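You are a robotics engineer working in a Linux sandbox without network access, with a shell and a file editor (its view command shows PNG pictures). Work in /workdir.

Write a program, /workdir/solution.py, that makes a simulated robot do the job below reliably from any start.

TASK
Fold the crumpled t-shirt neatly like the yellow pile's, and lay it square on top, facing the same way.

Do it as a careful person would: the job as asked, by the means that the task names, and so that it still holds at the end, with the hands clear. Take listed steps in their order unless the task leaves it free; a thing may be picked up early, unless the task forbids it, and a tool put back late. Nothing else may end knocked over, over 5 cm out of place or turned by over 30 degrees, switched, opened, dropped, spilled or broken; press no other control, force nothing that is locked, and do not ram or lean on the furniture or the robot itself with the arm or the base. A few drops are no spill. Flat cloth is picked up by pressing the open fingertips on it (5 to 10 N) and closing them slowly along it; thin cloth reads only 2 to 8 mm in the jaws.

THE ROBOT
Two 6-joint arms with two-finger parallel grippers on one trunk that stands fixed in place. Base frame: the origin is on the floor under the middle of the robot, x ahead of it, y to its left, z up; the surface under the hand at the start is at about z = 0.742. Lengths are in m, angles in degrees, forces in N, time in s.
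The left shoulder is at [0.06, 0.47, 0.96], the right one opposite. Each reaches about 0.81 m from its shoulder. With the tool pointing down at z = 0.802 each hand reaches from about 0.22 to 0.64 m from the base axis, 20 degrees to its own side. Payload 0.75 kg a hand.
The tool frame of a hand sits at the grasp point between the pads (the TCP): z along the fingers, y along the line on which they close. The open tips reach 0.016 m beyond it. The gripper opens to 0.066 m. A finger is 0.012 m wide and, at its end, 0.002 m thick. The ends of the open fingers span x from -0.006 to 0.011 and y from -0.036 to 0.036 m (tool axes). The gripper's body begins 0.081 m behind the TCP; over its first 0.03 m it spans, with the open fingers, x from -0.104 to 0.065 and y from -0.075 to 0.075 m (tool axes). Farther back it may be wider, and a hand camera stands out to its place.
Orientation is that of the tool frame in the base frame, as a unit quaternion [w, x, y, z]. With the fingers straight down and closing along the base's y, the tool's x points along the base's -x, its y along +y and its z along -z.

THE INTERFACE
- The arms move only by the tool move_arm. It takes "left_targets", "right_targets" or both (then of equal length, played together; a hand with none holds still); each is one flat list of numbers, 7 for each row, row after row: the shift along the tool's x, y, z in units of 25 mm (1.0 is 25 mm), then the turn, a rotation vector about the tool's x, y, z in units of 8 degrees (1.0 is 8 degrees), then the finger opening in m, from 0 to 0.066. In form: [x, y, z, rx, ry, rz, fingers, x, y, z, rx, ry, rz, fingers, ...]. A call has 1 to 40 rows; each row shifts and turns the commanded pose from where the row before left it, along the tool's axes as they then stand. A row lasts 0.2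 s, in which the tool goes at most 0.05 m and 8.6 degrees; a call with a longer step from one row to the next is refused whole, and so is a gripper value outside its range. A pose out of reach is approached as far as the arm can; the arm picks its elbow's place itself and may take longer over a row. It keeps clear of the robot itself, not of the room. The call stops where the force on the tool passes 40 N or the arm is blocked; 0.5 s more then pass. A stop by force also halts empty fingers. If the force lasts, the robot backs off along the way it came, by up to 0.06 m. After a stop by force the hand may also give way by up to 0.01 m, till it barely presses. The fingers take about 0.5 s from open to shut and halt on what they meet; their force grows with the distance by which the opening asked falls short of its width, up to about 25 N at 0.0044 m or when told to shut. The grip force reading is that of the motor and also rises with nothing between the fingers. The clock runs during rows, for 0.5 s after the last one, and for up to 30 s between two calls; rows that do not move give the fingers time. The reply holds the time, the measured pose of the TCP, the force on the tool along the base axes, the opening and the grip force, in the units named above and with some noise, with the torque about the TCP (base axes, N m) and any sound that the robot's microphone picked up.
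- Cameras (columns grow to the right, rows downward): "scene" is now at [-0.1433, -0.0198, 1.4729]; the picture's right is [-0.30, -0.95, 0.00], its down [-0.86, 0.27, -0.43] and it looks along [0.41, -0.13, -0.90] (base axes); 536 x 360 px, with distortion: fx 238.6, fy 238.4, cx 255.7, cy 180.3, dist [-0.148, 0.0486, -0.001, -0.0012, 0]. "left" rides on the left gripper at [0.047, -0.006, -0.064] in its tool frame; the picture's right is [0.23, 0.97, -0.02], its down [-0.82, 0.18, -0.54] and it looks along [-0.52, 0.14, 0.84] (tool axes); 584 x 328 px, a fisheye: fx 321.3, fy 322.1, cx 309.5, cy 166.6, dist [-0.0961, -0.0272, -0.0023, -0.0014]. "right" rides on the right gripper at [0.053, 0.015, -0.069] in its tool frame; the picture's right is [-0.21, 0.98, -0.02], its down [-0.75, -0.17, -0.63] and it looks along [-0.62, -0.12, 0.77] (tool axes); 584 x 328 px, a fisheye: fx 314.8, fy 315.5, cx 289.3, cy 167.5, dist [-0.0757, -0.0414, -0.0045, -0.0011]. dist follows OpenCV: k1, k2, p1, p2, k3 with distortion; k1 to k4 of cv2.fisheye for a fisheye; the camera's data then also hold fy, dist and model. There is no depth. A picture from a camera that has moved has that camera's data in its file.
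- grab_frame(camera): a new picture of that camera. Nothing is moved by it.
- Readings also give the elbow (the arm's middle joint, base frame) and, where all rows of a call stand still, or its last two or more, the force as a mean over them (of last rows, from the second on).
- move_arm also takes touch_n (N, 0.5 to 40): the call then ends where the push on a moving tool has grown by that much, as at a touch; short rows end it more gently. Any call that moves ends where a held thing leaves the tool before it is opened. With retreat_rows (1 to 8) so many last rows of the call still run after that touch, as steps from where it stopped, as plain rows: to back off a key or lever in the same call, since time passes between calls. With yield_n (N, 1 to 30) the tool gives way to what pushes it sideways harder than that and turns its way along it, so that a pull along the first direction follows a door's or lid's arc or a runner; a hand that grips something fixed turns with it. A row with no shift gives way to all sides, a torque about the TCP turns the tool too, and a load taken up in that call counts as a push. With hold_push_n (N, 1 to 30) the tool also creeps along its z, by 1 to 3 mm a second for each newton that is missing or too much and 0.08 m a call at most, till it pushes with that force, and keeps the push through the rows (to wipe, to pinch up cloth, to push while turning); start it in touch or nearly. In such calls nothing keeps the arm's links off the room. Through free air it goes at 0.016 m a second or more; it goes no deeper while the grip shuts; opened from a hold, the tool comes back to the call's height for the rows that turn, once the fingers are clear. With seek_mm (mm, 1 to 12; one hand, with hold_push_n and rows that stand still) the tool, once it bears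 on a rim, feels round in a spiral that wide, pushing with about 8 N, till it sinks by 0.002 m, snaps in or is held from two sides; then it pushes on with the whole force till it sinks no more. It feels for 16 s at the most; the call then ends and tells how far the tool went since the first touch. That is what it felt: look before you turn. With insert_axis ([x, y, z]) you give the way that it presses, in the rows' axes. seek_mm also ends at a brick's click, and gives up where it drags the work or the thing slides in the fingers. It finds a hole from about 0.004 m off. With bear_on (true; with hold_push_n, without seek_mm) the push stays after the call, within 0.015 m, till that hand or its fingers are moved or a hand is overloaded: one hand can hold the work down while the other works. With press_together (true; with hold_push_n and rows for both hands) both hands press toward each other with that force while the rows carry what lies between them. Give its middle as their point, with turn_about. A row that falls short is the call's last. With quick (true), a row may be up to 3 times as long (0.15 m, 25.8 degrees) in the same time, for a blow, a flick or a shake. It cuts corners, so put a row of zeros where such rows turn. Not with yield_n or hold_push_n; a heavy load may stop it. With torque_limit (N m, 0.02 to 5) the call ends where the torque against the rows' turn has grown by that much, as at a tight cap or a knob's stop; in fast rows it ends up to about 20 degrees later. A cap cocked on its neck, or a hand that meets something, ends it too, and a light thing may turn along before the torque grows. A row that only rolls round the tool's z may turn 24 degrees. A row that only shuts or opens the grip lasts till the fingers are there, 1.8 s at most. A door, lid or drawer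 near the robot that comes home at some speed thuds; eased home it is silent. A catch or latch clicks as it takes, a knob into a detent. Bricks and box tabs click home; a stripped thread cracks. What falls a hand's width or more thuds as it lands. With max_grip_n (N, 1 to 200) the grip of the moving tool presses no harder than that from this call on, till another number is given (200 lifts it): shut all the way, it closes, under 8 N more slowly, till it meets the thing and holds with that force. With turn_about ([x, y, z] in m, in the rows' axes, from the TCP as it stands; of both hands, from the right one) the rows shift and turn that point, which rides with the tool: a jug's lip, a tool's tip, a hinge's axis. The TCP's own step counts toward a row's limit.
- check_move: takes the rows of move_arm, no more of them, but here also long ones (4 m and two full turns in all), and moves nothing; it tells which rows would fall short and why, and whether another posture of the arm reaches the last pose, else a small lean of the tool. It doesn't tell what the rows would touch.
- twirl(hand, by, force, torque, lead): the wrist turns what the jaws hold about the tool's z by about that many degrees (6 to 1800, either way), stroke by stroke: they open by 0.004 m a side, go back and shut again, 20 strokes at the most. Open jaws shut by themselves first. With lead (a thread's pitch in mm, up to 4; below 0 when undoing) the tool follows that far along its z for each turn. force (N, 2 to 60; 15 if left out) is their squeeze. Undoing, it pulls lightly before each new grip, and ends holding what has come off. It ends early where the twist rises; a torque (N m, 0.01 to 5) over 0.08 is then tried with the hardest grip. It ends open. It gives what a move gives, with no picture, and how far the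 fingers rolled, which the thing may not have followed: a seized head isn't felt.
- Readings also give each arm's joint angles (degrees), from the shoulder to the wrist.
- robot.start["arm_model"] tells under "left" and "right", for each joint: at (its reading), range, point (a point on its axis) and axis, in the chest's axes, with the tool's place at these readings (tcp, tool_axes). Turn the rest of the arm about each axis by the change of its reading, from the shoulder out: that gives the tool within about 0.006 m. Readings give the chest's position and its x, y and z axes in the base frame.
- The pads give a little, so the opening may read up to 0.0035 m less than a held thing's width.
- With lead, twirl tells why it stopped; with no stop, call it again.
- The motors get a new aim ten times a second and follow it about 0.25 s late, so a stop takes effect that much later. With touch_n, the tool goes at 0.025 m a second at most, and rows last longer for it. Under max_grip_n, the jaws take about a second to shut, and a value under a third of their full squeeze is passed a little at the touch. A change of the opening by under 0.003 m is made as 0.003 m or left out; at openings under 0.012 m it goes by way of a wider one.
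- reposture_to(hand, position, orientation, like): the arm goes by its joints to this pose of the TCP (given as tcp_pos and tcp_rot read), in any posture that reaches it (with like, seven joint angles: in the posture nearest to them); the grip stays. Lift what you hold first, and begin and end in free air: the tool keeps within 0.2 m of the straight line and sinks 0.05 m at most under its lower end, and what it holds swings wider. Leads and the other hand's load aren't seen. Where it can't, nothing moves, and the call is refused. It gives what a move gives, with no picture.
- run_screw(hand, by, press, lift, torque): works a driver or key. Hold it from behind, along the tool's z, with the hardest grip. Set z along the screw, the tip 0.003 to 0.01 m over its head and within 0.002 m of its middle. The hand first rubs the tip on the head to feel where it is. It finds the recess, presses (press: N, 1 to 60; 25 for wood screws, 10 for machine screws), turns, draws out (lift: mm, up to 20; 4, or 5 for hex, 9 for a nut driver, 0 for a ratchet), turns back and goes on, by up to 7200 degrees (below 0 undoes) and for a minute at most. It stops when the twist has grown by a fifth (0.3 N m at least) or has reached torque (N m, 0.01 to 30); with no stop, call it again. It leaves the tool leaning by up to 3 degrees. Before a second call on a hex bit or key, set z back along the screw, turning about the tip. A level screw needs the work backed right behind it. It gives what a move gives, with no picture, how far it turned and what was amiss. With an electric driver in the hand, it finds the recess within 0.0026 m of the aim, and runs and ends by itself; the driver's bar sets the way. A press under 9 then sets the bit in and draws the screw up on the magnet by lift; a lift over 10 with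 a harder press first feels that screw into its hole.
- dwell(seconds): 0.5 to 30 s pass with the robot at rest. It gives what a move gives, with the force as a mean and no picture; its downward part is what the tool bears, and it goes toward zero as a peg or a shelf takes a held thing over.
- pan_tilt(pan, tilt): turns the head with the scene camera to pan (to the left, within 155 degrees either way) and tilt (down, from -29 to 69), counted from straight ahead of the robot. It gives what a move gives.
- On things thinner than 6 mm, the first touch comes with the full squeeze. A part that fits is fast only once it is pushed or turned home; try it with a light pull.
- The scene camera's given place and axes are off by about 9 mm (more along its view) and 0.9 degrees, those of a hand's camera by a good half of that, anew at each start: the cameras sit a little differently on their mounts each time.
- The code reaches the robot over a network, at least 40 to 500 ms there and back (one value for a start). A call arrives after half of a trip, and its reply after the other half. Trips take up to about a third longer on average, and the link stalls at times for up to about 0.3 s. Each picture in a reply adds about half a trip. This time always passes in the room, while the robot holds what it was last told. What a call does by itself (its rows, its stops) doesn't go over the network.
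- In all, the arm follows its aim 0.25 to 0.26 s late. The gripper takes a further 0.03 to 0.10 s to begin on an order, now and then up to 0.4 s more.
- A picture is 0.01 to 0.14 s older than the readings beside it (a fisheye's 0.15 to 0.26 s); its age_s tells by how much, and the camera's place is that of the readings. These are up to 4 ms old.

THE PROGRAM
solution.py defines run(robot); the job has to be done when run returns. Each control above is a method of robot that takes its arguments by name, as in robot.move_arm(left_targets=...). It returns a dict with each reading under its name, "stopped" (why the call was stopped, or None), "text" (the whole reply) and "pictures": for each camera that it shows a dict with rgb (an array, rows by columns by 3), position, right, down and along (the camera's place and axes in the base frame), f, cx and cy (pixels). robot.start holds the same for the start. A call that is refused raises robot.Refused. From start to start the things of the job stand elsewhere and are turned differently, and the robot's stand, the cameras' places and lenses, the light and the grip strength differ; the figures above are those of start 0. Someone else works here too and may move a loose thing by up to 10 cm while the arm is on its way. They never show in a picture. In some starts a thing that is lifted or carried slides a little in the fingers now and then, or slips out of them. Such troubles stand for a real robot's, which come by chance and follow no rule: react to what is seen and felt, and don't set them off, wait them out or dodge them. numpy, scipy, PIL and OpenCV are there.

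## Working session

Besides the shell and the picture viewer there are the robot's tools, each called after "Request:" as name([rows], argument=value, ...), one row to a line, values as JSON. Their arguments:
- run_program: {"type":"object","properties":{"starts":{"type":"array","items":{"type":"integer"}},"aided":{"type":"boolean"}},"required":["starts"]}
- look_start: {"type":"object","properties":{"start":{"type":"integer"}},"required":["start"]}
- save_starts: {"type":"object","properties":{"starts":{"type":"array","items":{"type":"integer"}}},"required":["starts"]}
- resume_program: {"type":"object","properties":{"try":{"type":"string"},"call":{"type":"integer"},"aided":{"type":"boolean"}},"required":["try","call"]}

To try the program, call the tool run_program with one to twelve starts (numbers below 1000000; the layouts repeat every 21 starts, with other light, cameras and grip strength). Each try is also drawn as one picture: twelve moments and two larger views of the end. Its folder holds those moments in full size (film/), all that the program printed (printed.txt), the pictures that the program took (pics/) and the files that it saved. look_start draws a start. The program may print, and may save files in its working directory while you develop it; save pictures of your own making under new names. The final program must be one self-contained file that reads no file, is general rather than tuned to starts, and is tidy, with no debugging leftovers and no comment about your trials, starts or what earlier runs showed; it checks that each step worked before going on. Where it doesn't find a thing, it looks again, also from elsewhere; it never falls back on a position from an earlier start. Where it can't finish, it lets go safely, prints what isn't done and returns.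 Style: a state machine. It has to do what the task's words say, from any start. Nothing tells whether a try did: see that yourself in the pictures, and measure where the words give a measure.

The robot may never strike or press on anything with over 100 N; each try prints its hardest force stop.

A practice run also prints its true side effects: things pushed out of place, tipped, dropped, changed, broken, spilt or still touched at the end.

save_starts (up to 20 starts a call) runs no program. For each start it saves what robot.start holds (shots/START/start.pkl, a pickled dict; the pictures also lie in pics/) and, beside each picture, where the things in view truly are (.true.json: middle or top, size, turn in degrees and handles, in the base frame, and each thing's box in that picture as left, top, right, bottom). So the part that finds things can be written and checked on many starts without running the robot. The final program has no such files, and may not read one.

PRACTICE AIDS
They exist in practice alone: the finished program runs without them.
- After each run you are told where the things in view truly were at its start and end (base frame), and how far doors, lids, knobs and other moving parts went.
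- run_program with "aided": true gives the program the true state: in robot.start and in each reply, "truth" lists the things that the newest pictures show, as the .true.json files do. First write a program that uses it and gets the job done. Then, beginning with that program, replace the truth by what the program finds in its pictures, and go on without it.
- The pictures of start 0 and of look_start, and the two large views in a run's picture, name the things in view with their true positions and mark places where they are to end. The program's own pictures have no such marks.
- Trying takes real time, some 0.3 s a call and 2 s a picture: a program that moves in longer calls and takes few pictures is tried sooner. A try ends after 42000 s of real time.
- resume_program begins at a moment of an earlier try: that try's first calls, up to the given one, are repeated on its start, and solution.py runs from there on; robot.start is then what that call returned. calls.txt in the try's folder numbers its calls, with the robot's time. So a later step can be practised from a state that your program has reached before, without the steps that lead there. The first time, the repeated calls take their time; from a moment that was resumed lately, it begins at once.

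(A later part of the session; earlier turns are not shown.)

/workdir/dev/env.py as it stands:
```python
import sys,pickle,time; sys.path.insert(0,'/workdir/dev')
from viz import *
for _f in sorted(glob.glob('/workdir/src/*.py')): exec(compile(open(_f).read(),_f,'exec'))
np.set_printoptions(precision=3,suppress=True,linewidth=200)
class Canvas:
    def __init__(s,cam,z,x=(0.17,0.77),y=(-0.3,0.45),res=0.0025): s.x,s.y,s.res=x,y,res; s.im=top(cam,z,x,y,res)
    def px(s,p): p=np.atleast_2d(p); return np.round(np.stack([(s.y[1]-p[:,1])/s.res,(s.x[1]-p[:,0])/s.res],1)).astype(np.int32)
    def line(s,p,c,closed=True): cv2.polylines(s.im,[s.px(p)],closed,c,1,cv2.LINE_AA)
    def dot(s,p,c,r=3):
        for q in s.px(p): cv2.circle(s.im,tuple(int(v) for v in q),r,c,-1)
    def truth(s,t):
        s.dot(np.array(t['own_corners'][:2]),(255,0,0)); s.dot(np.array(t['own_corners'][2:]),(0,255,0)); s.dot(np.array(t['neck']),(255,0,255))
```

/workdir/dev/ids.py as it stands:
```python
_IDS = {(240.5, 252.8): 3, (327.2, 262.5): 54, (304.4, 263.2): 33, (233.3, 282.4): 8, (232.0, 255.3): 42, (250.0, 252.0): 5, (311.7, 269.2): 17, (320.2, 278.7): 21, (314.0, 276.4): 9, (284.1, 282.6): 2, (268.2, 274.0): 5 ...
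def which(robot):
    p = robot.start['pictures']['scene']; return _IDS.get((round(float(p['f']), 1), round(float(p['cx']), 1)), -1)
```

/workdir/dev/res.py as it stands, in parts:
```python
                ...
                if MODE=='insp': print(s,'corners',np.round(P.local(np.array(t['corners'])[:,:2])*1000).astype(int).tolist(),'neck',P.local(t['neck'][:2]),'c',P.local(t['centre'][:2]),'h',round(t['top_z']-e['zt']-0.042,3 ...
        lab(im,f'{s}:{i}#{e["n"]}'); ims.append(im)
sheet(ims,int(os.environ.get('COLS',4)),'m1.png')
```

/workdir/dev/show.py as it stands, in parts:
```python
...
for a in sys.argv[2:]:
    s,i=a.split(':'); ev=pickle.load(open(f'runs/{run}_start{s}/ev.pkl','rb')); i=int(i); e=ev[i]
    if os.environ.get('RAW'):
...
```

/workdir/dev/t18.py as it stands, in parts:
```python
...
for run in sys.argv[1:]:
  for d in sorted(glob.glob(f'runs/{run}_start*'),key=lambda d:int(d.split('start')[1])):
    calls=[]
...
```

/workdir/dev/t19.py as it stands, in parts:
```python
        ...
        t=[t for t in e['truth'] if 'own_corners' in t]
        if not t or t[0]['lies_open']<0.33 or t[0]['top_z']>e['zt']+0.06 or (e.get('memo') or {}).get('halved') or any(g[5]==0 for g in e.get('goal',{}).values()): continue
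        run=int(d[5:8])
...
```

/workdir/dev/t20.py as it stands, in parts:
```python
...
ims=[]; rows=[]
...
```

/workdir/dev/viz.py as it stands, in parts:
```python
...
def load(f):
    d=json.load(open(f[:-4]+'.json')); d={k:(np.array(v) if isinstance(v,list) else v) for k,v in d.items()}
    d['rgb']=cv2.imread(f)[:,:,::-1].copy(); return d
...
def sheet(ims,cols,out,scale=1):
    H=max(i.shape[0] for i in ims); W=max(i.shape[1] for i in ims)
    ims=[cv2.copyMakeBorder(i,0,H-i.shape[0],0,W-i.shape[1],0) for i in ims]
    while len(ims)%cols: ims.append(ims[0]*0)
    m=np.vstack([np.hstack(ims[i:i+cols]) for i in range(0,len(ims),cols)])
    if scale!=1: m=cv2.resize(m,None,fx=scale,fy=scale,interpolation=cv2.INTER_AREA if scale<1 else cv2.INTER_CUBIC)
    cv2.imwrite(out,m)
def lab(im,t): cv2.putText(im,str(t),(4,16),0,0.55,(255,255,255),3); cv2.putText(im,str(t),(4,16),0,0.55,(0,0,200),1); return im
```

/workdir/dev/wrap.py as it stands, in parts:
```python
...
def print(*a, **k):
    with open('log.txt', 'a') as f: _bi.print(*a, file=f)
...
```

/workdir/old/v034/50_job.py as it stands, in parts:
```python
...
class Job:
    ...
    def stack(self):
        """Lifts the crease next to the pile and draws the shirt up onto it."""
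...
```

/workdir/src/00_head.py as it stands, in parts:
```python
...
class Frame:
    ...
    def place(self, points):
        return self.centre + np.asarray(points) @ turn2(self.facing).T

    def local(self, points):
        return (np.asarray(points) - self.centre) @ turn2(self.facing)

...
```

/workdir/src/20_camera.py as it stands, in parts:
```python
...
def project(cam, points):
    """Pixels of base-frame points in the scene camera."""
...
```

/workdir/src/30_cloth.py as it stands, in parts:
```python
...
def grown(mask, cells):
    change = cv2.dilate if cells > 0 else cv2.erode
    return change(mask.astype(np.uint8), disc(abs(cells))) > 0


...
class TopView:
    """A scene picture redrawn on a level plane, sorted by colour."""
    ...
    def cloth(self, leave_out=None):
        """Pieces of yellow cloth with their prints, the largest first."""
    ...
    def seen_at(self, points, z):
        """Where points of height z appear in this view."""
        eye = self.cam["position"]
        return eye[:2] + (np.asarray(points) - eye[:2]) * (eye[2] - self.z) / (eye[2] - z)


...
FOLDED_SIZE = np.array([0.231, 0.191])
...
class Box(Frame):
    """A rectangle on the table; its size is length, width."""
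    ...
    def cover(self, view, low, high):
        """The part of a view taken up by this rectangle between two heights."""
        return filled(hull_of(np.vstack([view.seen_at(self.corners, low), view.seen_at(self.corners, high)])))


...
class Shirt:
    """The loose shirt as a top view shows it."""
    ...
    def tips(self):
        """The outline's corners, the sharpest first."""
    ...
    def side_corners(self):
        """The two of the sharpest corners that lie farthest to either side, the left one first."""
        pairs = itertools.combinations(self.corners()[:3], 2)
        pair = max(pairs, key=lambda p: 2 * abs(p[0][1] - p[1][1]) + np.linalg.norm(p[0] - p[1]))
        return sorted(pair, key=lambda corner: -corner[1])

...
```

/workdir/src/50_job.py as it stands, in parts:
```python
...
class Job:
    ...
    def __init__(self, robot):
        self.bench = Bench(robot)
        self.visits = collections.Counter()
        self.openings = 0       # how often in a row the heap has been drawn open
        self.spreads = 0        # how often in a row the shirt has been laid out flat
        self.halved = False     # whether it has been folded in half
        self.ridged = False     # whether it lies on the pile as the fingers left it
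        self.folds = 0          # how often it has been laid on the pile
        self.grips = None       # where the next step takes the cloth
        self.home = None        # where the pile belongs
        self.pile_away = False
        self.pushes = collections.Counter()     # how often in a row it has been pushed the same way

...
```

View /workdir/m1.png

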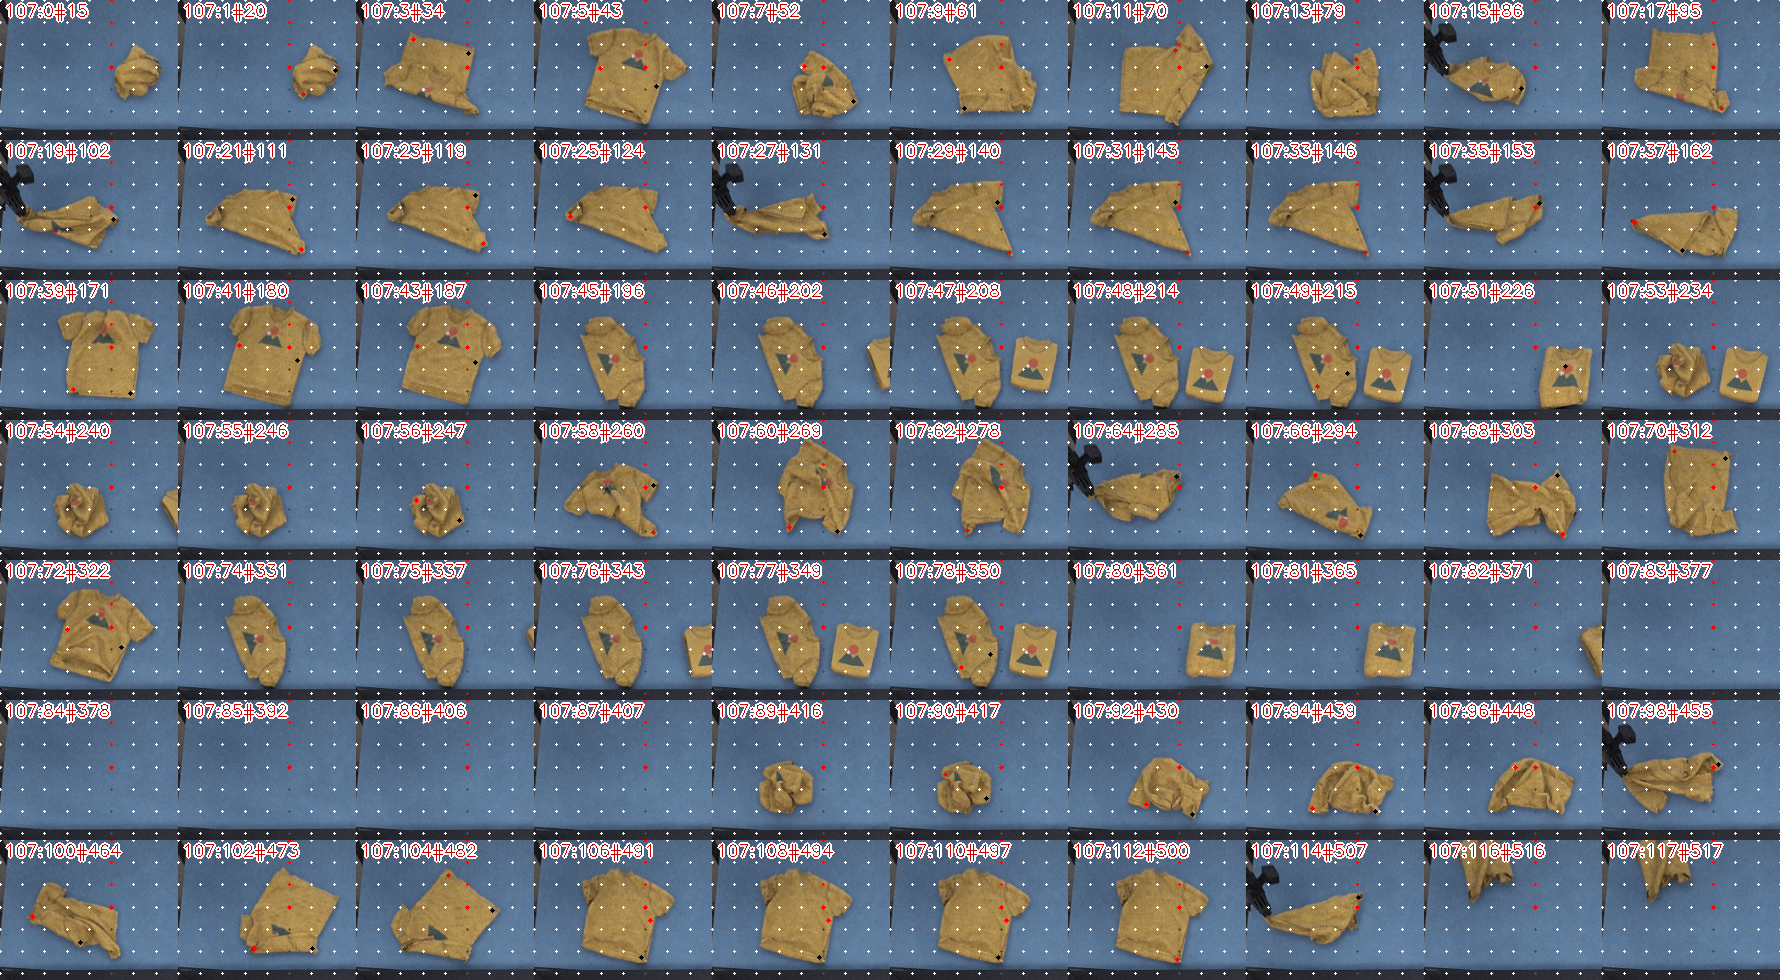

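```bash
cd /workdir && sed -n 36,52p runs/040_start111/log.txt | cut -c1-200; cat > dev/fin.py <<'EOF'
# fin.py RUN [s:i ...] : the packet at the last inspection before the pile goes home (or given pictures)
import sys; sys.path.insert(0,'/workdir/dev')
from env import *
run=sys.argv[1]; res=float(os.environ.get('RES',0.0009)); ims=[]
def patch(cam,F,z,hu=0.16,hv=0.14):
    u,v=np.meshgrid(np.arange(hu,-hu,-res),np.arange(hv,-hv,-res),indexing='ij'); P=F.place(np.stack([u,v],-1))
    uv=project(cam,np.dstack([P,np.full(u.shape,z)])).astype(np.float32); im=cv2.remap(np.ascontiguousarray(cam['rgb'][...,::-1]),uv[...,0],uv[...,1],cv2.INTER_CUBIC)
    im=np.clip(im*(230/np.percentile(im,99)),0,255).astype(np.uint8); eye=cam['position']
    def px(p,h):
        q=F.local(eye[:2]+(np.atleast_2d(p)-eye[:2])*(eye[2]-z)/(eye[2]-h)); return np.round(np.stack([(hv-q[:,1])/res,(hu-q[:,0])/res],1)).astype(np.int32)
    return im,px
todo=[tuple(a.split(':')) for a in sys.argv[2:] if ':' in a]
if 'only' not in sys.argv:
  for d in sorted(glob.glob(f'runs/{run}_start*'),key=lambda d:int(d.split('start')[1])):
    ev=pickle.load(open(d+'/ev.pkl','rb')); I=[i for i,e in enumerate(ev) if e['kind']=='pic' and 'inspect' in e['who'] and e['memo']['pile_away']]
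    if I: todo.append((d.split('start')[1],I[-1]))
for s,i in todo:
    e=pickle.load(open(f'runs/{run}_start{s}/ev.pkl','rb'))[int(i)]; P=Box(*e['pile'])
    im,px=patch(e['cam'],P,e['zt']+0.06); cv2.polylines(im,[px(P.corners,e['zt']+0.055)],True,(255,255,255),1,cv2.LINE_AA)
    for t in e['truth'] or []:
        if 'own_corners' in t: print(s,'corners',np.round(P.local(np.array(t['corners'])[:,:2])*1000).astype(int).tolist(),'neck',P.local(t['neck'][:2]),'c',P.local(t['centre'][:2]),'h',round(t['top_z']-e['zt']-0.042,3),t['lies_open'])
    lab(im,f'{s}:{i}#{e["n"]}'); ims.append(im)
sheet(ims,int(os.environ.get('COLS',5)),'m1.png')
EOF
python3 dev/fin.py 040 107:51 107:80 107:83
```

```text
  pinch {'left': array([0.343, 0.021, 0.747, 6.673, 0.   , 0.035, 0.   ]), 'right': array([ 0.476, -0.105,  0.747, 91.673,  0.   ,  0.035,  0.   ])} () {}
  #21 t=27.9 w=28 rows=8 {'quick': True} 
       l goal [0.343 0.021 0.847 6.673 0.   ] err [ 0.  6. -3.] F [-0.7, 1.7, -0.2] M [-0.01, -0.01, 0.03] w 0.035 0.0 J [57, 42, 0, 64, 0, 74, 64]
       r goal [ 0.476 -0.105  0.847 91.673  0.   ] err [ 1. -4. -0.] F [-3.0, -2.4, 0.2] M [0.07, -0.02, 0.01] w 0.035 0.0 J [42, 47, 0, 54, 0, 80, -49]
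  #22 t=29.0 w=38 rows=2  
       l goal [0.343 0.021 0.777 6.673 0.   ] err [ 3. -0.  2.] F [-0.8, 0.8, 1.2] M [-0.02, 0.06, 0.02] w 0.035 0.0 J [57, 48, 0, 66, 0, 66, 64]
       r goal [ 0.476 -0.105  0.777 91.673  0.   ] err [5. 1. 5.] F [0.4, 0.6, 1.5] M [0.01, 0.03, 0.04] w 0.035 0.1 J [42, 53, 0, 56, 0, 71, -50]
  #23 t=30.3 w=65 rows=3  
       l goal [0.338 0.024 0.749 6.673 0.   ] err [ 7. -1.  7.] F [-0.3, 0.8, 6.6] M [0.06, -0.0, -0.0] w 0.0347 0.1 J [58, 49, 0, 68, -1, 62, 64]
       r goal [ 0.468 -0.108  0.745 91.673  0.   ] err [ 8. -1.  5.] F [0.6, 0.2, 0.9] M [-0.03, 0.04, 0.01] w 0.035 0.1 J [42, 54, 0, 60, 0, 65, -50]
  #24 t=37.0 w=282 rows=6 {'hold_push_n': 6} 
       l goal [0.338 0.024 0.749 6.673 0.   ] err [ 6. -1.  6.] F [-1.5, 1.0, 7.9] M [0.05, -0.06, 0.03] w 0.0053 8.0 J [58, 50, 0, 68, -1, 62, 64]
       r goal [ 0.468 -0.108  0.745 91.673  0.   ] err [7. 1. 4.] F [1.3, 1.1, 7.1] M [-0.06, 0.02, -0.02] w 0.0031 32.9 J [42, 54, 0, 60, 0, 65, -50]
  #25 t=41.3 w=400 rows=17  
       l goal [  0.732   0.141   1.088 -58.72    0.   ] err [ -2.  -5. -25.] F [1.1, -0.7, -0.2] M [-0.03, 0.08, 0.02] w 0.0039 3.7 J [27, 48, 0, 33, -1, 35, -31]
       r goal [ 0.656 -0.068  1.088 26.28   0.   ] err [ -0.   4. -30.] F [-0.1, 0.2, -0.9] M [-0.01, 0.14, -0.08] w 0.0031 33.2 J [35, 45, 0, 34, 0, 48, 8]
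  #26 t=42.2 w=422 rows=1  
```

View /workdir/m1.png

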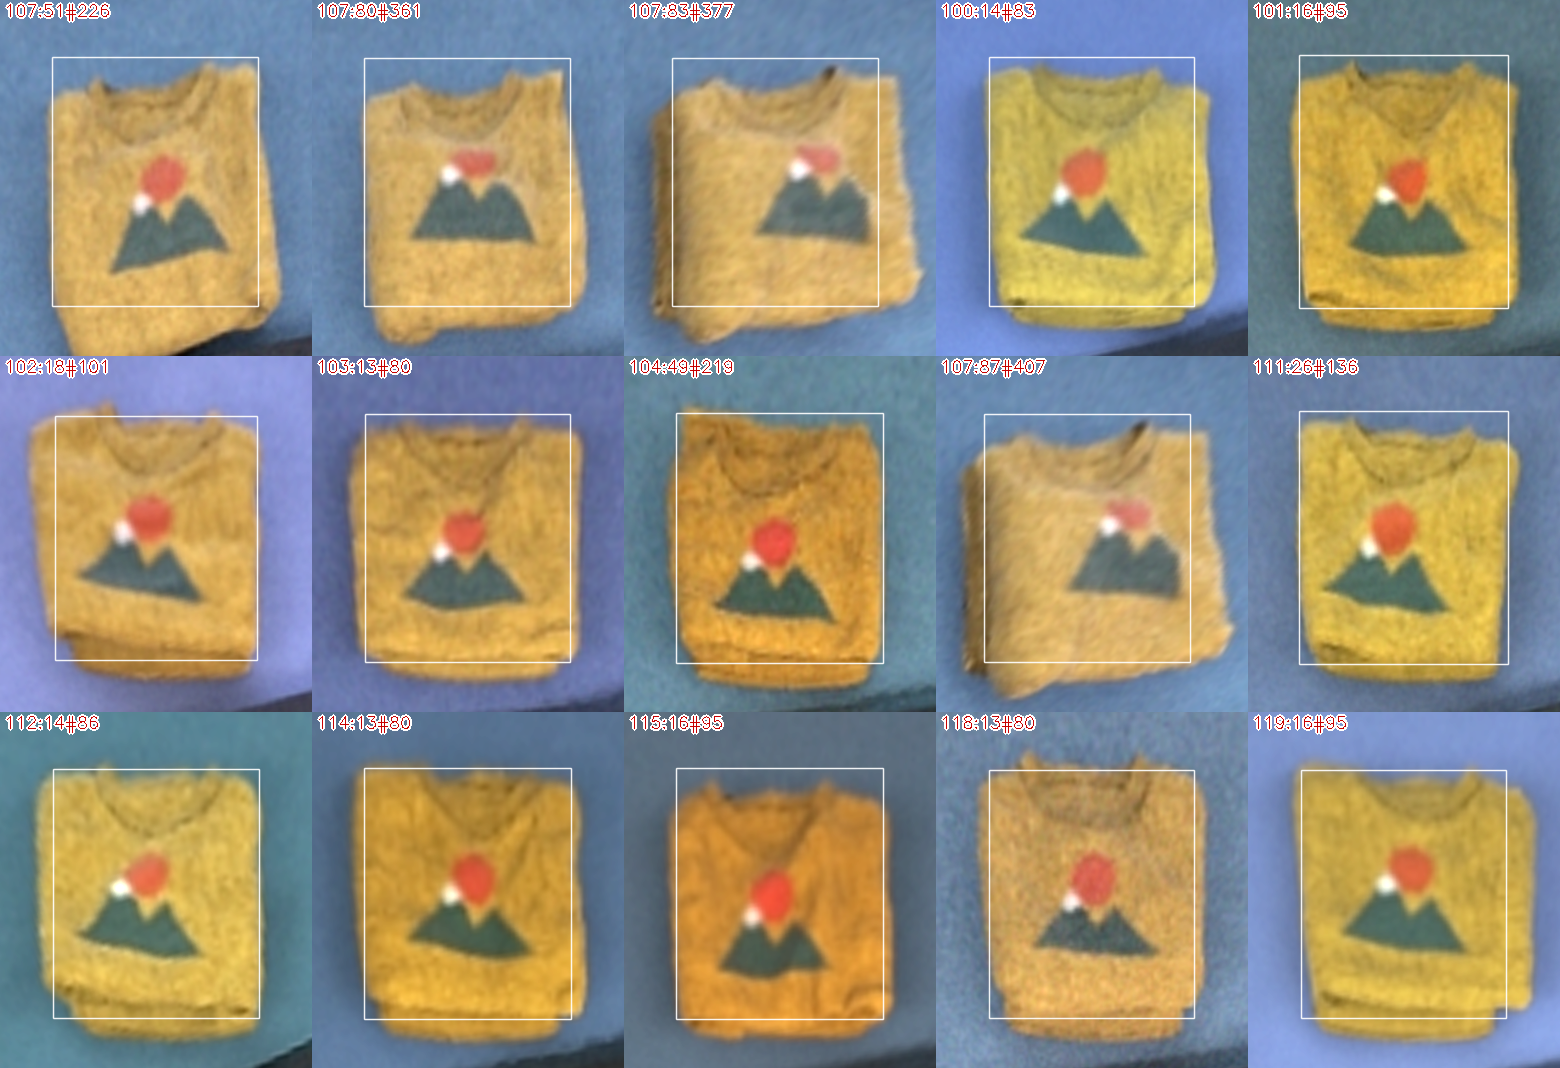

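```bash
cd /workdir && python3 dev/fin.py 039 && python3 - <<'EOF'
import sys; sys.path.insert(0,'/workdir/dev')
from env import *
ev=pickle.load(open('runs/039_start33/ev.pkl','rb'))
for t in ev[-1]['truth']: print(t)
EOF
sed -n '/^STATE fold_onto_pile/,/^STATE inspect/p' runs/040_start107/log.txt | cut -c1-200 | head -64
```

```text
2 corners [[-113, -122], [95, -109], [82, 83], [-130, 68]] neck [ 0.099 -0.013] c [-0.023 -0.019] h 0.03 0.32
21 corners [[-98, -94], [80, -99], [98, 95], [-103, 80]] neck [0.109 0.006] c [-0.005  0.001] h 0.037 0.27
22 corners [[-96, -76], [93, -86], [108, 102], [-101, 90]] neck [ 0.114 -0.003] c [-0.001  0.012] h 0.033 0.28
24 corners [[-106, -89], [95, -107], [100, 91], [-110, 87]] neck [ 0.101 -0.011] c [-0.007 -0.001] h 0.037 0.3
25 corners [[-102, -93], [100, -91], [110, 88], [-106, 85]] neck [ 0.094 -0.002] c [-0.006  0.001] h 0.029 0.29
32 corners [[-105, -81], [102, -79], [85, 103], [-117, 87]] neck [ 0.1   -0.003] c [-0.012  0.004] h 0.039 0.3
33 corners [[-103, -103], [108, -90], [105, 90], [-114, 79]] neck [0.093 0.004] c [-0.01  -0.003] h 0.039 0.3
36 corners [[-105, -90], [103, -92], [102, 97], [-108, 90]] neck [0.102 0.005] c [-0.007  0.002] h 0.035 0.29
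42 corners [[-103, -90], [92, -83], [116, 72], [-127, 76]] neck [0.102 0.023] c [-0.018  0.003] h 0.033 0.28
53 corners [[-106, -74], [82, -88], [103, 85], [-105, 86]] neck [0.099 0.018] c [-0.01   0.008] h 0.036 0.28
54 corners [[-99, -102], [105, -95], [103, 91], [-108, 90]] neck [ 0.097 -0.008] c [-0.007 -0.   ] h 0.033 0.31
57 corners [[-96, -93], [107, -93], [106, 90], [-102, 85]] neck [0.106 0.003] c [-0.003 -0.001] h 0.035 0.3
{'name': 'yellow souvenir t-shirt', 'centre': [0.386, -0.507, 0.793], 'corners': [[0.279, -0.428, 0.806], [0.295, -0.608, 0.794], [0.506, -0.591, 0.786], [0.498, -0.411, 0.782]], 'top_z': 0.821, 'own_corners': [[0.484, -0.485, 0.782], [0.492, -0.54, 0.786], [0.402, -0.487, 0.79], [0.402, -0.532, 0.782]], 'lies_open': 0.3, 'neck': [0.488, -0.497, 0.791]}
{'name': 'folded yellow t-shirt', 'centre': [0.394, -0.506, 0.771], 'size': [0.189, 0.229, 0.021], 'yaw': -90.0, 'tilt': 0, 'foot_top_z': [0.76, 0.781]}
{'name': 'folded yellow t-shirt', 'centre': [0.404, -0.499, 0.749], 'size': [0.189, 0.229, 0.021], 'yaw': -88.0, 'tilt': 0, 'foot_top_z': [0.737, 0.762]}
STATE fold_onto_pile call 215 wall 5584
  pinch {'left': array([  0.321,   0.179,   0.74 , -69.622,   0.   ,   0.052,   0.   ]), 'right': array([  0.38 ,   0.044,   0.74 , -69.622, -26.   ,   0.052,   0.   ])} () {}
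  #216 t=461.2 w=5585 rows=9 {'quick': True} 
       l goal [  0.321   0.179   0.842 -69.622   0.   ] err [-3.  5. -2.] F [-1.8, 0.9, -0.4] M [-0.07, 0.02, 0.03] w 0.0522 0.0 J [44, 18, 0, 106, 5, 59, -28]
       r goal [  0.38    0.044   0.84  -69.622 -26.   ] err [-8. -6. -8.] F [-1.9, -2.4, 0.9] M [0.04, 0.01, -0.04] w 0.0519 0.1 J [51, 47, 0, 61, 25, 63, 110]
  #217 t=462.2 w=5586 rows=2  
       l goal [  0.321   0.179   0.772 -69.622   0.   ] err [1. 0. 2.] F [1.2, -1.4, 0.3] M [0.0, 0.05, -0.0] w 0.0522 0.0 J [44, 27, 0, 108, 6, 48, -29]
       r goal [  0.38    0.044   0.77  -69.622 -26.   ] err [-4. -1. -2.] F [0.6, 0.7, 1.1] M [-0.01, -0.03, 0.01] w 0.0519 0.0 J [51, 54, 0, 61, 27, 56, 107]
  #218 t=463.2 w=5592 rows=2  
       l goal [  0.318   0.181   0.743 -69.622   0.   ] err [3. 0. 3.] F [-0.6, 0.8, 3.8] M [-0.03, 0.05, -0.06] w 0.0522 0.1 J [44, 30, 0, 109, 6, 43, -30]
       r goal [  0.382   0.042   0.744 -69.622 -26.   ] err [-7. -0. -1.] F [-1.8, -1.2, 3.8] M [-0.03, -0.05, -0.0] w 0.0519 0.0 J [51, 56, 0, 61, 28, 53, 105]
  #219 t=469.8 w=5707 rows=6 {'hold_push_n': 6} 
       l goal [  0.318   0.181   0.743 -69.622   0.   ] err [ 2. -1.  2.] F [0.3, -1.3, 7.0] M [-0.02, -0.01, 0.01] w 0.0075 7.9 J [44, 31, 0, 109, 7, 42, -30]
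       r goal [  0.382   0.042   0.744 -69.622 -26.   ] err [-3.  3. -4.] F [-1.5, -2.9, 7.1] M [0.04, -0.01, -0.02] w 0.0046 4.7 J [50, 57, 0, 60, 29, 52, 104]
  #220 t=473.0 w=5755 rows=12  
       l goal [  0.295   0.011   1.1   -12.406   8.   ] err [ 5.  2. -9.] F [-0.7, 3.9, -3.1] M [0.01, 0.0, 0.07] w 0.007 6.7 J [64, 31, 0, 37, -6, 104, 49]
       r goal [  0.446  -0.013   1.1   -12.406   0.   ] err [ -1.   6. -21.] F [-2.2, 0.7, -0.6] M [-0.01, 0.1, 0.09] w 0.0041 2.9 J [50, 35, 0, 36, 0, 83, 62]
  #221 t=475.2 w=5787 rows=8  
       l goal [  0.259  -0.211   1.13  -12.406   0.   ] err [  9.   2. -18.] F [0.3, 3.9, -2.0] M [-0.05, -0.01, 0.04] w 0.0067 6.6 J [72, 39, 0, 38, 1, 47, 60]
       r goal [  0.41   -0.235   1.13  -12.406   0.   ] err [  1.   9. -11.] F [2.0, 2.7, 2.2] M [-0.01, -0.02, 0.05] w 0.0038 3.1 J [35, 19, 0, 50, 0, 113, 46]
  #222 t=478.2 w=5830 rows=12  
       l goal [  0.304   0.064   0.952 -12.406  10.   ] err [ -1.  -1. -13.] F [2.6, -2.6, 0.0] M [0.01, -0.01, -0.01] w 0.0067 6.0 J [61, 21, 0, 82, -8, 73, 51]
       r goal [  0.452   0.024   0.952 -12.406   0.   ] err [-4.  1. -7.] F [-1.6, -1.5, -0.7] M [0.02, -0.02, -0.03] w 0.0041 3.8 J [52, 48, 0, 36, 0, 78, 63]
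  #223 t=480.8 w=5878 rows=10  
       l goal [  0.263  -0.186   0.81  -12.406   0.   ] err [ 3.  5. -8.] F [1.0, -0.3, 0.6] M [-0.03, 0.03, 0.01] w 0.0064 6.6 J [71, 60, 0, 42, 1, 52, 59]
       r goal [  0.414  -0.211   0.81  -12.406   0.   ] err [ -5.   2. -13.] F [1.3, 1.9, -0.6] M [0.03, -0.01, -0.02] w 0.0038 3.4 J [37, 30, 0, 97, 0, 55, 49]
  #224 t=482.1 w=5899 rows=3  
       l goal [  0.253  -0.155   0.872 -12.406   0.   ] err [ -1.   6. -30.] F [1.4, -1.3, -1.2] M [-0.01, 0.01, 0.04] w 0.0296 0.1 J [72, 56, 0, 39, 0, 68, 59]
       r goal [  0.414  -0.211   0.88  -12.406   0.   ] err [ -6.   0. -16.] F [0.7, -0.5, -1.1] M [-0.02, -0.04, 0.0] w 0.0299 0.1 J [37, 23, 0, 93, 0, 66, 49]
STATE inspect call 224 wall 5899
STATE fold_onto_pile call 350 wall 7906
  pinch {'left': array([  0.318,   0.182,   0.74 , -68.957,   0.   ,   0.052,   0.   ]), 'right': array([  0.377,   0.048,   0.74 , -68.957, -26.   ,   0.052,   0.   ])} () {}
  #351 t=746.8 w=7908 rows=9 {'quick': True} 
       l goal [  0.318   0.182   0.842 -68.957   0.   ] err [-3.  5. -4.] F [-1.6, 1.5, 0.2] M [-0.01, -0.0, -0.02] w 0.0522 0.2 J [44, 18, 0, 108, 5, 58, -27]
       r goal [  0.377   0.048   0.84  -68.957 -26.   ] err [-3. -2. -8.] F [-2.7, -2.5, 0.9] M [0.03, -0.02, -0.04] w 0.0516 0.1 J [51, 49, 0, 58, 25, 63, 110]
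  #352 t=747.9 w=7910 rows=2  
       l goal [  0.318   0.182   0.772 -68.957   0.   ] err [ 0.  1. -0.] F [-0.2, 0.5, 0.7] M [0.0, 0.02, 0.03] w 0.0522 0.1 J [44, 26, 0, 109, 6, 46, -29]
       r goal [  0.377   0.048   0.77  -68.957 -26.   ] err [-1.  1. -3.] F [0.4, -0.1, 1.2] M [0.04, -0.04, 0.03] w 0.0516 0.0 J [51, 55, 0, 59, 28, 56, 106]
  #353 t=748.9 w=7916 rows=2  
       l goal [  0.315   0.183   0.745 -68.957   0.   ] err [2. 1. 1.] F [0.5, -0.1, 2.1] M [-0.06, 0.04, -0.01] w 0.0522 0.0 J [44, 30, 0, 110, 6, 42, -29]
       r goal [  0.377   0.044   0.745 -68.957 -26.   ] err [-3.  2. -1.] F [0.0, 0.0, 1.9] M [-0.0, -0.01, 0.01] w 0.0516 0.1 J [51, 57, 0, 60, 29, 53, 104]
  #354 t=755.5 w=8017 rows=6 {'hold_push_n': 6} 
       l goal [  0.315   0.183   0.745 -68.957   0.   ] err [ 3. -1. -1.] F [0.9, 0.5, 8.0] M [-0.04, 0.02, -0.02] w 0.0072 7.2 J [44, 30, 0, 110, 7, 41, -30]
       r goal [  0.377   0.044   0.745 -68.957 -26.   ] err [ 0.  5. -4.] F [-1.4, -1.6, 7.7] M [0.04, 0.03, -0.03] w 0.0046 5.0 J [51, 58, 0, 60, 29, 53, 104]
  #355 t=758.6 w=8050 rows=12  
       l goal [  0.31    0.004   1.1   -10.226   8.   ] err [  4.   1. -16.] F [0.4, 1.6, -2.2] M [0.0, 0.02, 0.02] w 0.0067 6.7 J [63, 32, 0, 37, -7, 101, 51]
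       r goal [  0.461  -0.016   1.1   -10.226   0.   ] err [ -4.   7. -21.] F [2.7, 4.2, 2.5] M [0.04, 0.02, 0.05] w 0.0041 3.6 J [49, 34, 0, 38, 0, 79, 59]
  #356 t=761.0 w=8081 rows=8  
       l goal [  0.28   -0.219   1.13  -10.226   0.   ] err [  9.   2. -15.] F [1.6, 0.2, -0.4] M [-0.09, 0.02, 0.01] w 0.0067 6.4 J [70, 40, 0, 38, 1, 40, 61]
       r goal [  0.431  -0.239   1.13  -10.226   0.   ] err [ -1.   8. -13.] F [1.3, 2.0, 2.5] M [0.06, -0.01, 0.04] w 0.0041 3.0 J [33, 22, 0, 45, 0, 114, 42]
  #357 t=764.1 w=8126 rows=12  
       l goal [  0.316   0.056   0.952 -10.226  10.   ] err [ -2.  -0. -16.] F [2.3, -3.5, -0.5] M [-0.02, -0.01, -0.07] w 0.0067 5.5 J [60, 24, 0, 78, -8, 74, 52]
       r goal [  0.466   0.022   0.952 -10.226   0.   ] err [-5.  1. -9.] F [-1.0, -1.8, 0.1] M [0.01, 0.03, -0.01] w 0.0041 3.7 J [51, 47, 0, 38, 0, 75, 60]
  #358 t=766.7 w=8165 rows=10  
       l goal [  0.283  -0.194   0.81  -10.226   0.   ] err [  3.   6. -10.] F [1.9, 0.2, -0.1] M [-0.02, 0.0, 0.0] w 0.0067 5.4 J [70, 60, 0, 43, 1, 46, 59]
       r goal [  0.434  -0.214   0.81  -10.226   0.   ] err [ -6.   2. -14.] F [2.0, 1.6, -0.8] M [0.01, -0.01, -0.0] w 0.0041 3.7 J [35, 32, 0, 93, 0, 57, 45]
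  #359 t=768.2 w=8192 rows=3  
       l goal [  0.271  -0.159   0.869 -10.226   0.   ] err [ -2.   7. -34.] F [0.1, -0.6, -0.7] M [0.01, -0.02, 0.02] w 0.0296 0.1 J [70, 57, 0, 40, 0, 64, 60]
       r goal [  0.434  -0.214   0.88  -10.226   0.   ] err [ -7.  -0. -18.] F [-0.4, 0.2, -1.6] M [-0.06, 0.01, 0.01] w 0.0299 0.1 J [35, 25, 0, 90, 0, 67, 44]
STATE inspect call 359 wall 8192
```

```bash
cd /workdir && cat > dev/gr.py <<'EOF'
import sys,re,glob
for run in sys.argv[1:]:
  for d in sorted(glob.glob(f'/workdir/runs/{run}_start*'),key=lambda d:int(d.split('start')[1])):
    L=open(d+'/log.txt').read().split('\n'); st=None; out=[]
    def wf(i):
        r=[]
        while L[i].startswith('       '): m=re.search(r' w ([\d.-]+) ([\d.-]+)',L[i]); r.append(f'{float(m[1])*1e3:.1f}/{float(m[2]):.0f}'); i+=1
        return r,i
    for i,l in enumerate(L):
        if l.startswith('STATE'): st=l.split()[1]
        if 'hold_push_n' in l and st in('open_heap','spread_by_hem','fold_in_half','fold_onto_pile'):
            a,j=wf(i+1); b=wf(j+1)[0] if L[j].startswith('  #') else ['x']*2
            out.append({'open_heap':'O','spread_by_hem':'S','fold_in_half':'H','fold_onto_pile':'Z'}[st]+' '+' '.join(f'{x}>{y}' for x,y in zip(a,b)))
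    print(d.split('start')[1],' | '.join(out[:6]))
EOF
python3 dev/gr.py 039 040
```

```text
2 O 2.9/33>2.9/33 3.0/33>2.9/33 | S 2.0/33>2.0/32 3.2/32>3.2/33 | H 0.0/26>x 2.0/34>x | H 0.0/26>x 2.9/33>x | H 4.2/9>3.9/8 3.1/33>2.9/33 | Z 6.8/15>6.4/14 3.9/34>3.6/33
21 O 3.5/30>3.2/29 3.0/30>2.7/30 | S 6.3/3>2.0/30 3.0/30>3.0/31 | S 7.7/5>3.7/29 3.0/30>3.0/30 | H 3.5/30>3.2/30 5.0/5>4.7/5 | Z 7.3/6>6.5/3 7.7/12>7.3/12
22 O 3.8/6>3.2/6 5.8/2>3.2/25 | S 1.9/24>1.9/24 3.2/24>3.2/24 | S 7.7/3>3.8/24 6.1/5>3.2/24 | S 7.0/4>4.2/24 4.2/24>4.2/24 | H 2.6/5>2.6/5 5.8/3>3.8/24 | Z 7.0/6>6.1/4 7.0/10>6.7/8
24 O 2.7/23>2.3/23 3.2/23>2.9/23 | S 6.9/3>2.5/22 3.8/5>3.6/5 | H 6.3/3>2.9/23 2.3/5>2.1/4 | Z 3.6/23>3.4/23 8.4/7>7.1/4 | O 2.3/22>2.3/23 2.7/23>2.7/23 | S 2.3/23>2.3/23 3.8/23>3.8/23
25 O 3.7/11>3.7/10 3.7/10>3.7/9 | S 2.0/33>2.0/33 2.7/33>2.7/33 | H 3.1/33>2.7/33 3.4/33>3.1/33 | Z 4.4/34>4.1/33 6.1/13>4.8/33 | S 3.1/33>3.1/33 3.4/33>3.4/33 | H 2.4/32>2.0/31 2.0/28>2.0/28
32 O 2.4/33>2.0/33 4.4/5>2.4/33 | S 0.0/26>x 3.7/32>x | S 0.7/0>x 3.1/33>x | S 2.0/32>2.0/33 3.1/33>3.1/32 | H 2.7/34>2.7/33 3.4/12>3.4/11 | Z 4.8/33>4.4/33 7.1/12>6.8/11
33 O 3.1/26>3.1/26 3.4/26>3.4/26 | S 2.0/26>2.0/26 4.1/4>4.1/4 | H 3.2/26>3.2/26 6.8/4>3.2/26 | Z 6.8/9>6.3/8 8.1/7>7.6/6
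36 O 3.0/33>2.7/33 3.0/12>3.0/12 | S 3.4/33>3.0/33 3.0/33>3.0/33 | H 3.0/33>3.0/33 2.3/33>2.3/33 | Z 7.2/13>6.8/11 6.5/14>6.1/13
42 O 4.2/7>4.0/6 2.3/33>2.3/34 | S 3.8/10>3.6/9 3.4/33>3.4/33 | H 5.9/4>2.9/33 5.9/4>2.9/33 | Z 7.1/8>6.7/7 5.5/9>5.0/7
53 O 4.2/6>3.7/6 3.3/33>3.1/33 | S 2.0/33>2.0/33 3.3/10>3.3/9 | H 4.6/4>2.4/33 2.0/32>2.0/33 | Z 5.1/4>3.3/33 7.3/12>6.4/10
54 O 3.8/9>3.8/8 5.8/4>3.2/32 | S 2.3/31>2.3/31 6.1/4>2.9/32 | H 2.9/30>2.9/31 2.6/7>2.6/7 | Z 6.7/26>6.1/25 6.4/24>5.8/23
57 O 3.0/28>2.9/28 3.0/26>2.9/26 | S 2.2/28>2.1/27 4.2/5>4.0/5 | H 6.2/3>2.2/28 2.2/28>1.9/28 | Z 7.4/10>7.0/9 7.4/11>6.6/9
100 O 3.3/33>3.2/33 2.5/33>2.4/33 | S 1.8/34>1.8/33 2.9/33>2.9/33 | S 7.2/5>2.5/33 3.3/33>3.2/33 | H 1.9/33>1.9/33 3.4/9>3.3/8 | Z 6.1/6>5.6/4 5.0/33>4.6/33
101 O 2.6/20>2.3/20 3.0/20>3.0/19 | S 6.6/2>2.3/20 3.3/6>3.3/6 | S 4.3/20>4.3/20 3.3/7>3.3/7 | H 3.6/20>3.3/20 4.0/6>3.6/5 | Z 8.3/5>7.3/3 8.9/7>7.6/4
102 O 6.8/4>2.5/22 3.4/21>3.2/21 | S 0.0/16>x 3.4/21>x | S 0.0/17>x 3.8/21>x | S 6.1/2>3.4/21 4.4/6>4.2/5 | H 3.0/17>2.9/16 8.0/2>2.9/17 | Z 8.4/9>7.4/7 7.2/7>6.8/7
103 O 3.2/31>3.2/31 3.2/31>2.9/30 | S 2.6/30>2.6/32 3.2/31>2.9/32 | H 6.1/4>3.2/31 6.7/4>2.9/30 | Z 6.4/23>6.1/22 6.4/17>6.1/15
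104 O 2.3/33>1.9/33 3.0/33>3.0/33 | S 3.0/34>2.7/33 3.4/34>3.4/34 | H 5.7/4>3.0/33 3.0/33>2.7/34 | Z 8.0/7>7.2/5 6.8/13>6.5/12
107 O 3.2/27>2.9/27 5.2/4>3.2/27 | S 2.0/27>2.0/27 2.9/27>2.9/27 | H 1.2/0>0.0/22 2.0/25>2.0/26 | S 2.9/27>2.6/27 4.1/27>3.8/27 | S 5.2/4>3.2/27 2.6/23>2.6/23 | H 0.0/17>x 2.3/27>x
111 O 5.3/8>3.9/4 3.1/33>3.1/33 | S 3.4/33>3.4/33 3.4/33>3.4/33 | H 3.9/11>3.6/10 3.6/9>3.4/8 | Z 3.6/33>3.1/33 6.7/14>6.2/12
112 O 3.2/23>2.9/23 3.2/23>3.2/24 | S 5.4/3>2.2/23 2.9/22>2.5/22 | H 6.5/3>2.9/23 5.0/4>2.9/23 | Z 7.2/21>6.5/20 6.5/19>5.8/18
114 O 3.3/33>3.3/33 2.6/33>2.6/33 | S 2.6/33>2.6/33 3.6/33>3.6/33 | H 2.6/27>2.3/26 2.0/33>2.0/34 | Z 6.9/8>6.6/7 6.9/12>6.3/10
115 O 3.1/22>3.0/22 3.3/22>3.2/22 | S 6.4/16>5.6/14 5.2/3>3.0/22 | H 3.3/22>3.2/22 3.0/20>2.9/20 | Z 6.5/12>6.3/11 6.9/7>6.4/7
118 O 5.1/3>3.1/26 3.1/26>3.1/26 | S 3.5/26>3.1/26 3.1/26>2.7/26 | H 3.5/21>3.1/21 2.0/26>2.0/25 | Z 6.2/16>4.7/26 5.1/25>5.1/26
119 O 3.2/33>3.2/33 3.2/32>3.1/32 | S 2.0/33>2.0/33 2.9/33>2.9/33 | S 2.0/33>2.0/33 3.8/4>3.6/4 | H 5.7/5>3.0/33 4.2/6>4.0/6 | Z 6.4/14>6.1/14 7.2/11>6.5/10
```

```bash
cd /workdir
cat > dev/t23.py <<'EOF'
import sys,json; sys.path.insert(0,'/workdir/dev')
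from env import *
ims=[]; seen=set(); out=[]
for d in sorted(glob.glob('runs/0[34]*_start*'),reverse=True):
    run=int(d[5:8]); s=int(d.split('start')[1])
    if run not in (30,32,36,37,39,40) and run<41 or s in seen: continue
    try: ev=pickle.load(open(d+'/ev.pkl','rb')); e=ev[1]
    except Exception: continue
    if e['kind']!='pic' or e['n']>25: continue
    seen.add(s)
    T=[t for f in glob.glob(f'shots/{s%21}/pics/*.true.json') for t in (lambda j: j if isinstance(j,list) else j.get('things',[]))(json.load(open(f))) if 'own_corners' in t]
    T=np.array(T[0]['own_corners'])[2:,:2]
    p=e['pile']; P=Box(p[0],p[1],FOLDED_SIZE); v=TopView(e['cam'],e['zt']+0.006); sh=Shirt(v,v.cloth(leave_out=grown(P.cover(v,e['zt'],e['zt']+0.04),2))[0])
    h=np.array(sh.side_corners()); err=min(np.linalg.norm(T-h,axis=1).max(),np.linalg.norm(T[::-1]-h,axis=1).max())
    c=sh.centre; C=Canvas(e['cam'],e['zt']+0.006,x=(c[0]-0.15,c[0]+0.1501),y=(c[1]-0.15,c[1]+0.1501),res=0.0015); C.im=C.im[:200,:200].copy()
    for k,t in enumerate(sh.tips()): cv2.putText(C.im,str(k),tuple(int(a) for a in C.px(t)[0]),0,0.45,(255,255,255),1)
    C.dot(T,(0,255,0),2); C.dot(h,(0,0,255),2); lab(C.im,f'{s} {err*1e3:.0f}'); out.append((-err,s,C.im))
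out.sort(key=lambda o:o[0]); print([(o[1],round(-o[0]*1e3)) for o in out]); sheet([o[2] for o in out[:36]],9,'m1.png')
EOF
python3 dev/t23.py
```

```text
Traceback (most recent call last):
  File "/workdir/dev/t23.py", line 12, in <module>
    T=np.array(T[0]['own_corners'])[2:,:2]
               ~^^^
IndexError: list index out of range
```

View /workdir/m1.png

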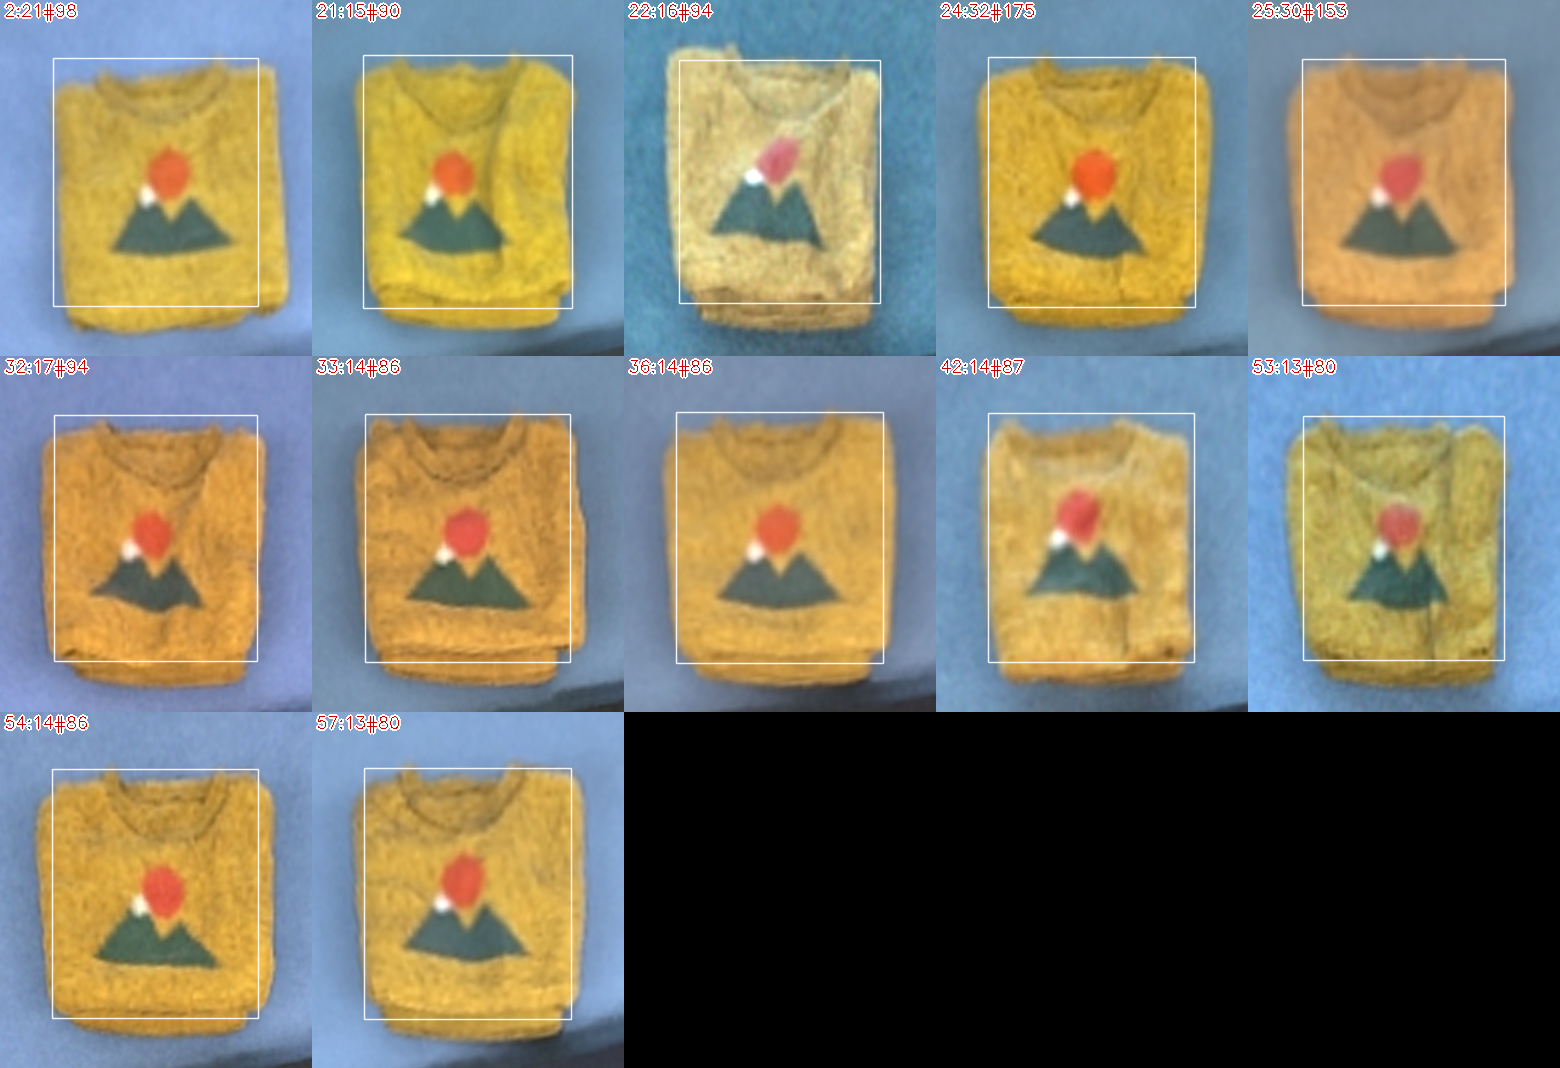

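```bash
cd /workdir && ls shots | tr '\n' ' '; find shots/20 -type f; head -c 600 $(find shots/20 -name '*scene*true.json')
```

```text
0 1 10 11 12 13 14 15 16 17 18 19 2 21 22 24 25 3 32 33 36 4 42 5 53 54 57 6 7 8 9 find: ‘shots/20’: No such file or directory
find: ‘shots/20’: No such file or directory
```

Request:
save_starts(starts=[20,41,62,104,107,111,103,119,102,115,23,44])

```text
shots/20: start.pkl, pics/000_scene.true.json, pics/000_right.true.json, pics/000_left.true.json
shots/41: start.pkl, pics/000_scene.true.json, pics/000_right.true.json, pics/000_left.true.json
shots/62: start.pkl, pics/000_scene.true.json, pics/000_right.true.json, pics/000_left.true.json
shots/104: start.pkl, pics/000_scene.true.json, pics/000_right.true.json, pics/000_left.true.json
shots/107: start.pkl, pics/000_scene.true.json, pics/000_right.true.json, pics/000_left.true.json
shots/111: start.pkl, pics/000_scene.true.json, pics/000_right.true.json, pics/000_left.true.json
shots/103: start.pkl, pics/000_scene.true.json, pics/000_right.true.json, pics/000_left.true.json
shots/119: start.pkl, pics/000_scene.true.json, pics/000_right.true.json, pics/000_left.true.json
shots/102: start.pkl, pics/000_scene.true.json, pics/000_right.true.json, pics/000_left.true.json
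shots/115: start.pkl, pics/000_scene.true.json, pics/000_right.true.json, pics/000_left.true.json
shots/23: start.pkl, pics/000_scene.true.json, pics/000_right.true.json, pics/000_left.true.json
shots/44: start.pkl, pics/000_scene.true.json, pics/000_right.true.json, pics/000_left.true.json
```

```bash
cd /workdir && python3 dev/t23.py; cat dev/mkids.py
```

```text
[(104, 133), (115, 32), (21, 31), (53, 31), (42, 31), (11, 30), (19, 30), (111, 30), (36, 30), (57, 29), (102, 29), (8, 29), (1, 28), (118, 28), (33, 28), (12, 28), (101, 28), (5, 28), (119, 28), (103, 28), (15, 28), (32, 27), (54, 27), (22, 27), (100, 26), (25, 26), (7, 26), (3, 26), (114, 26), (4, 26), (107, 26), (13, 26), (0, 26), (24, 26), (112, 25), (2, 25)]
import glob,pickle
ids={}
for d in glob.glob('/workdir/shots/*'):
    p=pickle.load(open(d+'/start.pkl','rb'))['pictures']['scene']; ids[(round(float(p['f']),1),round(float(p['cx']),1))]=int(d.split('/')[-1])
open('/workdir/dev/ids.py','w').write(f"_IDS = {ids}\ndef which(robot):\n    p = robot.start['pictures']['scene']; return _IDS.get((round(float(p['f']), 1), round(float(p['cx']), 1)), -1)\n")
print(len(ids))
```

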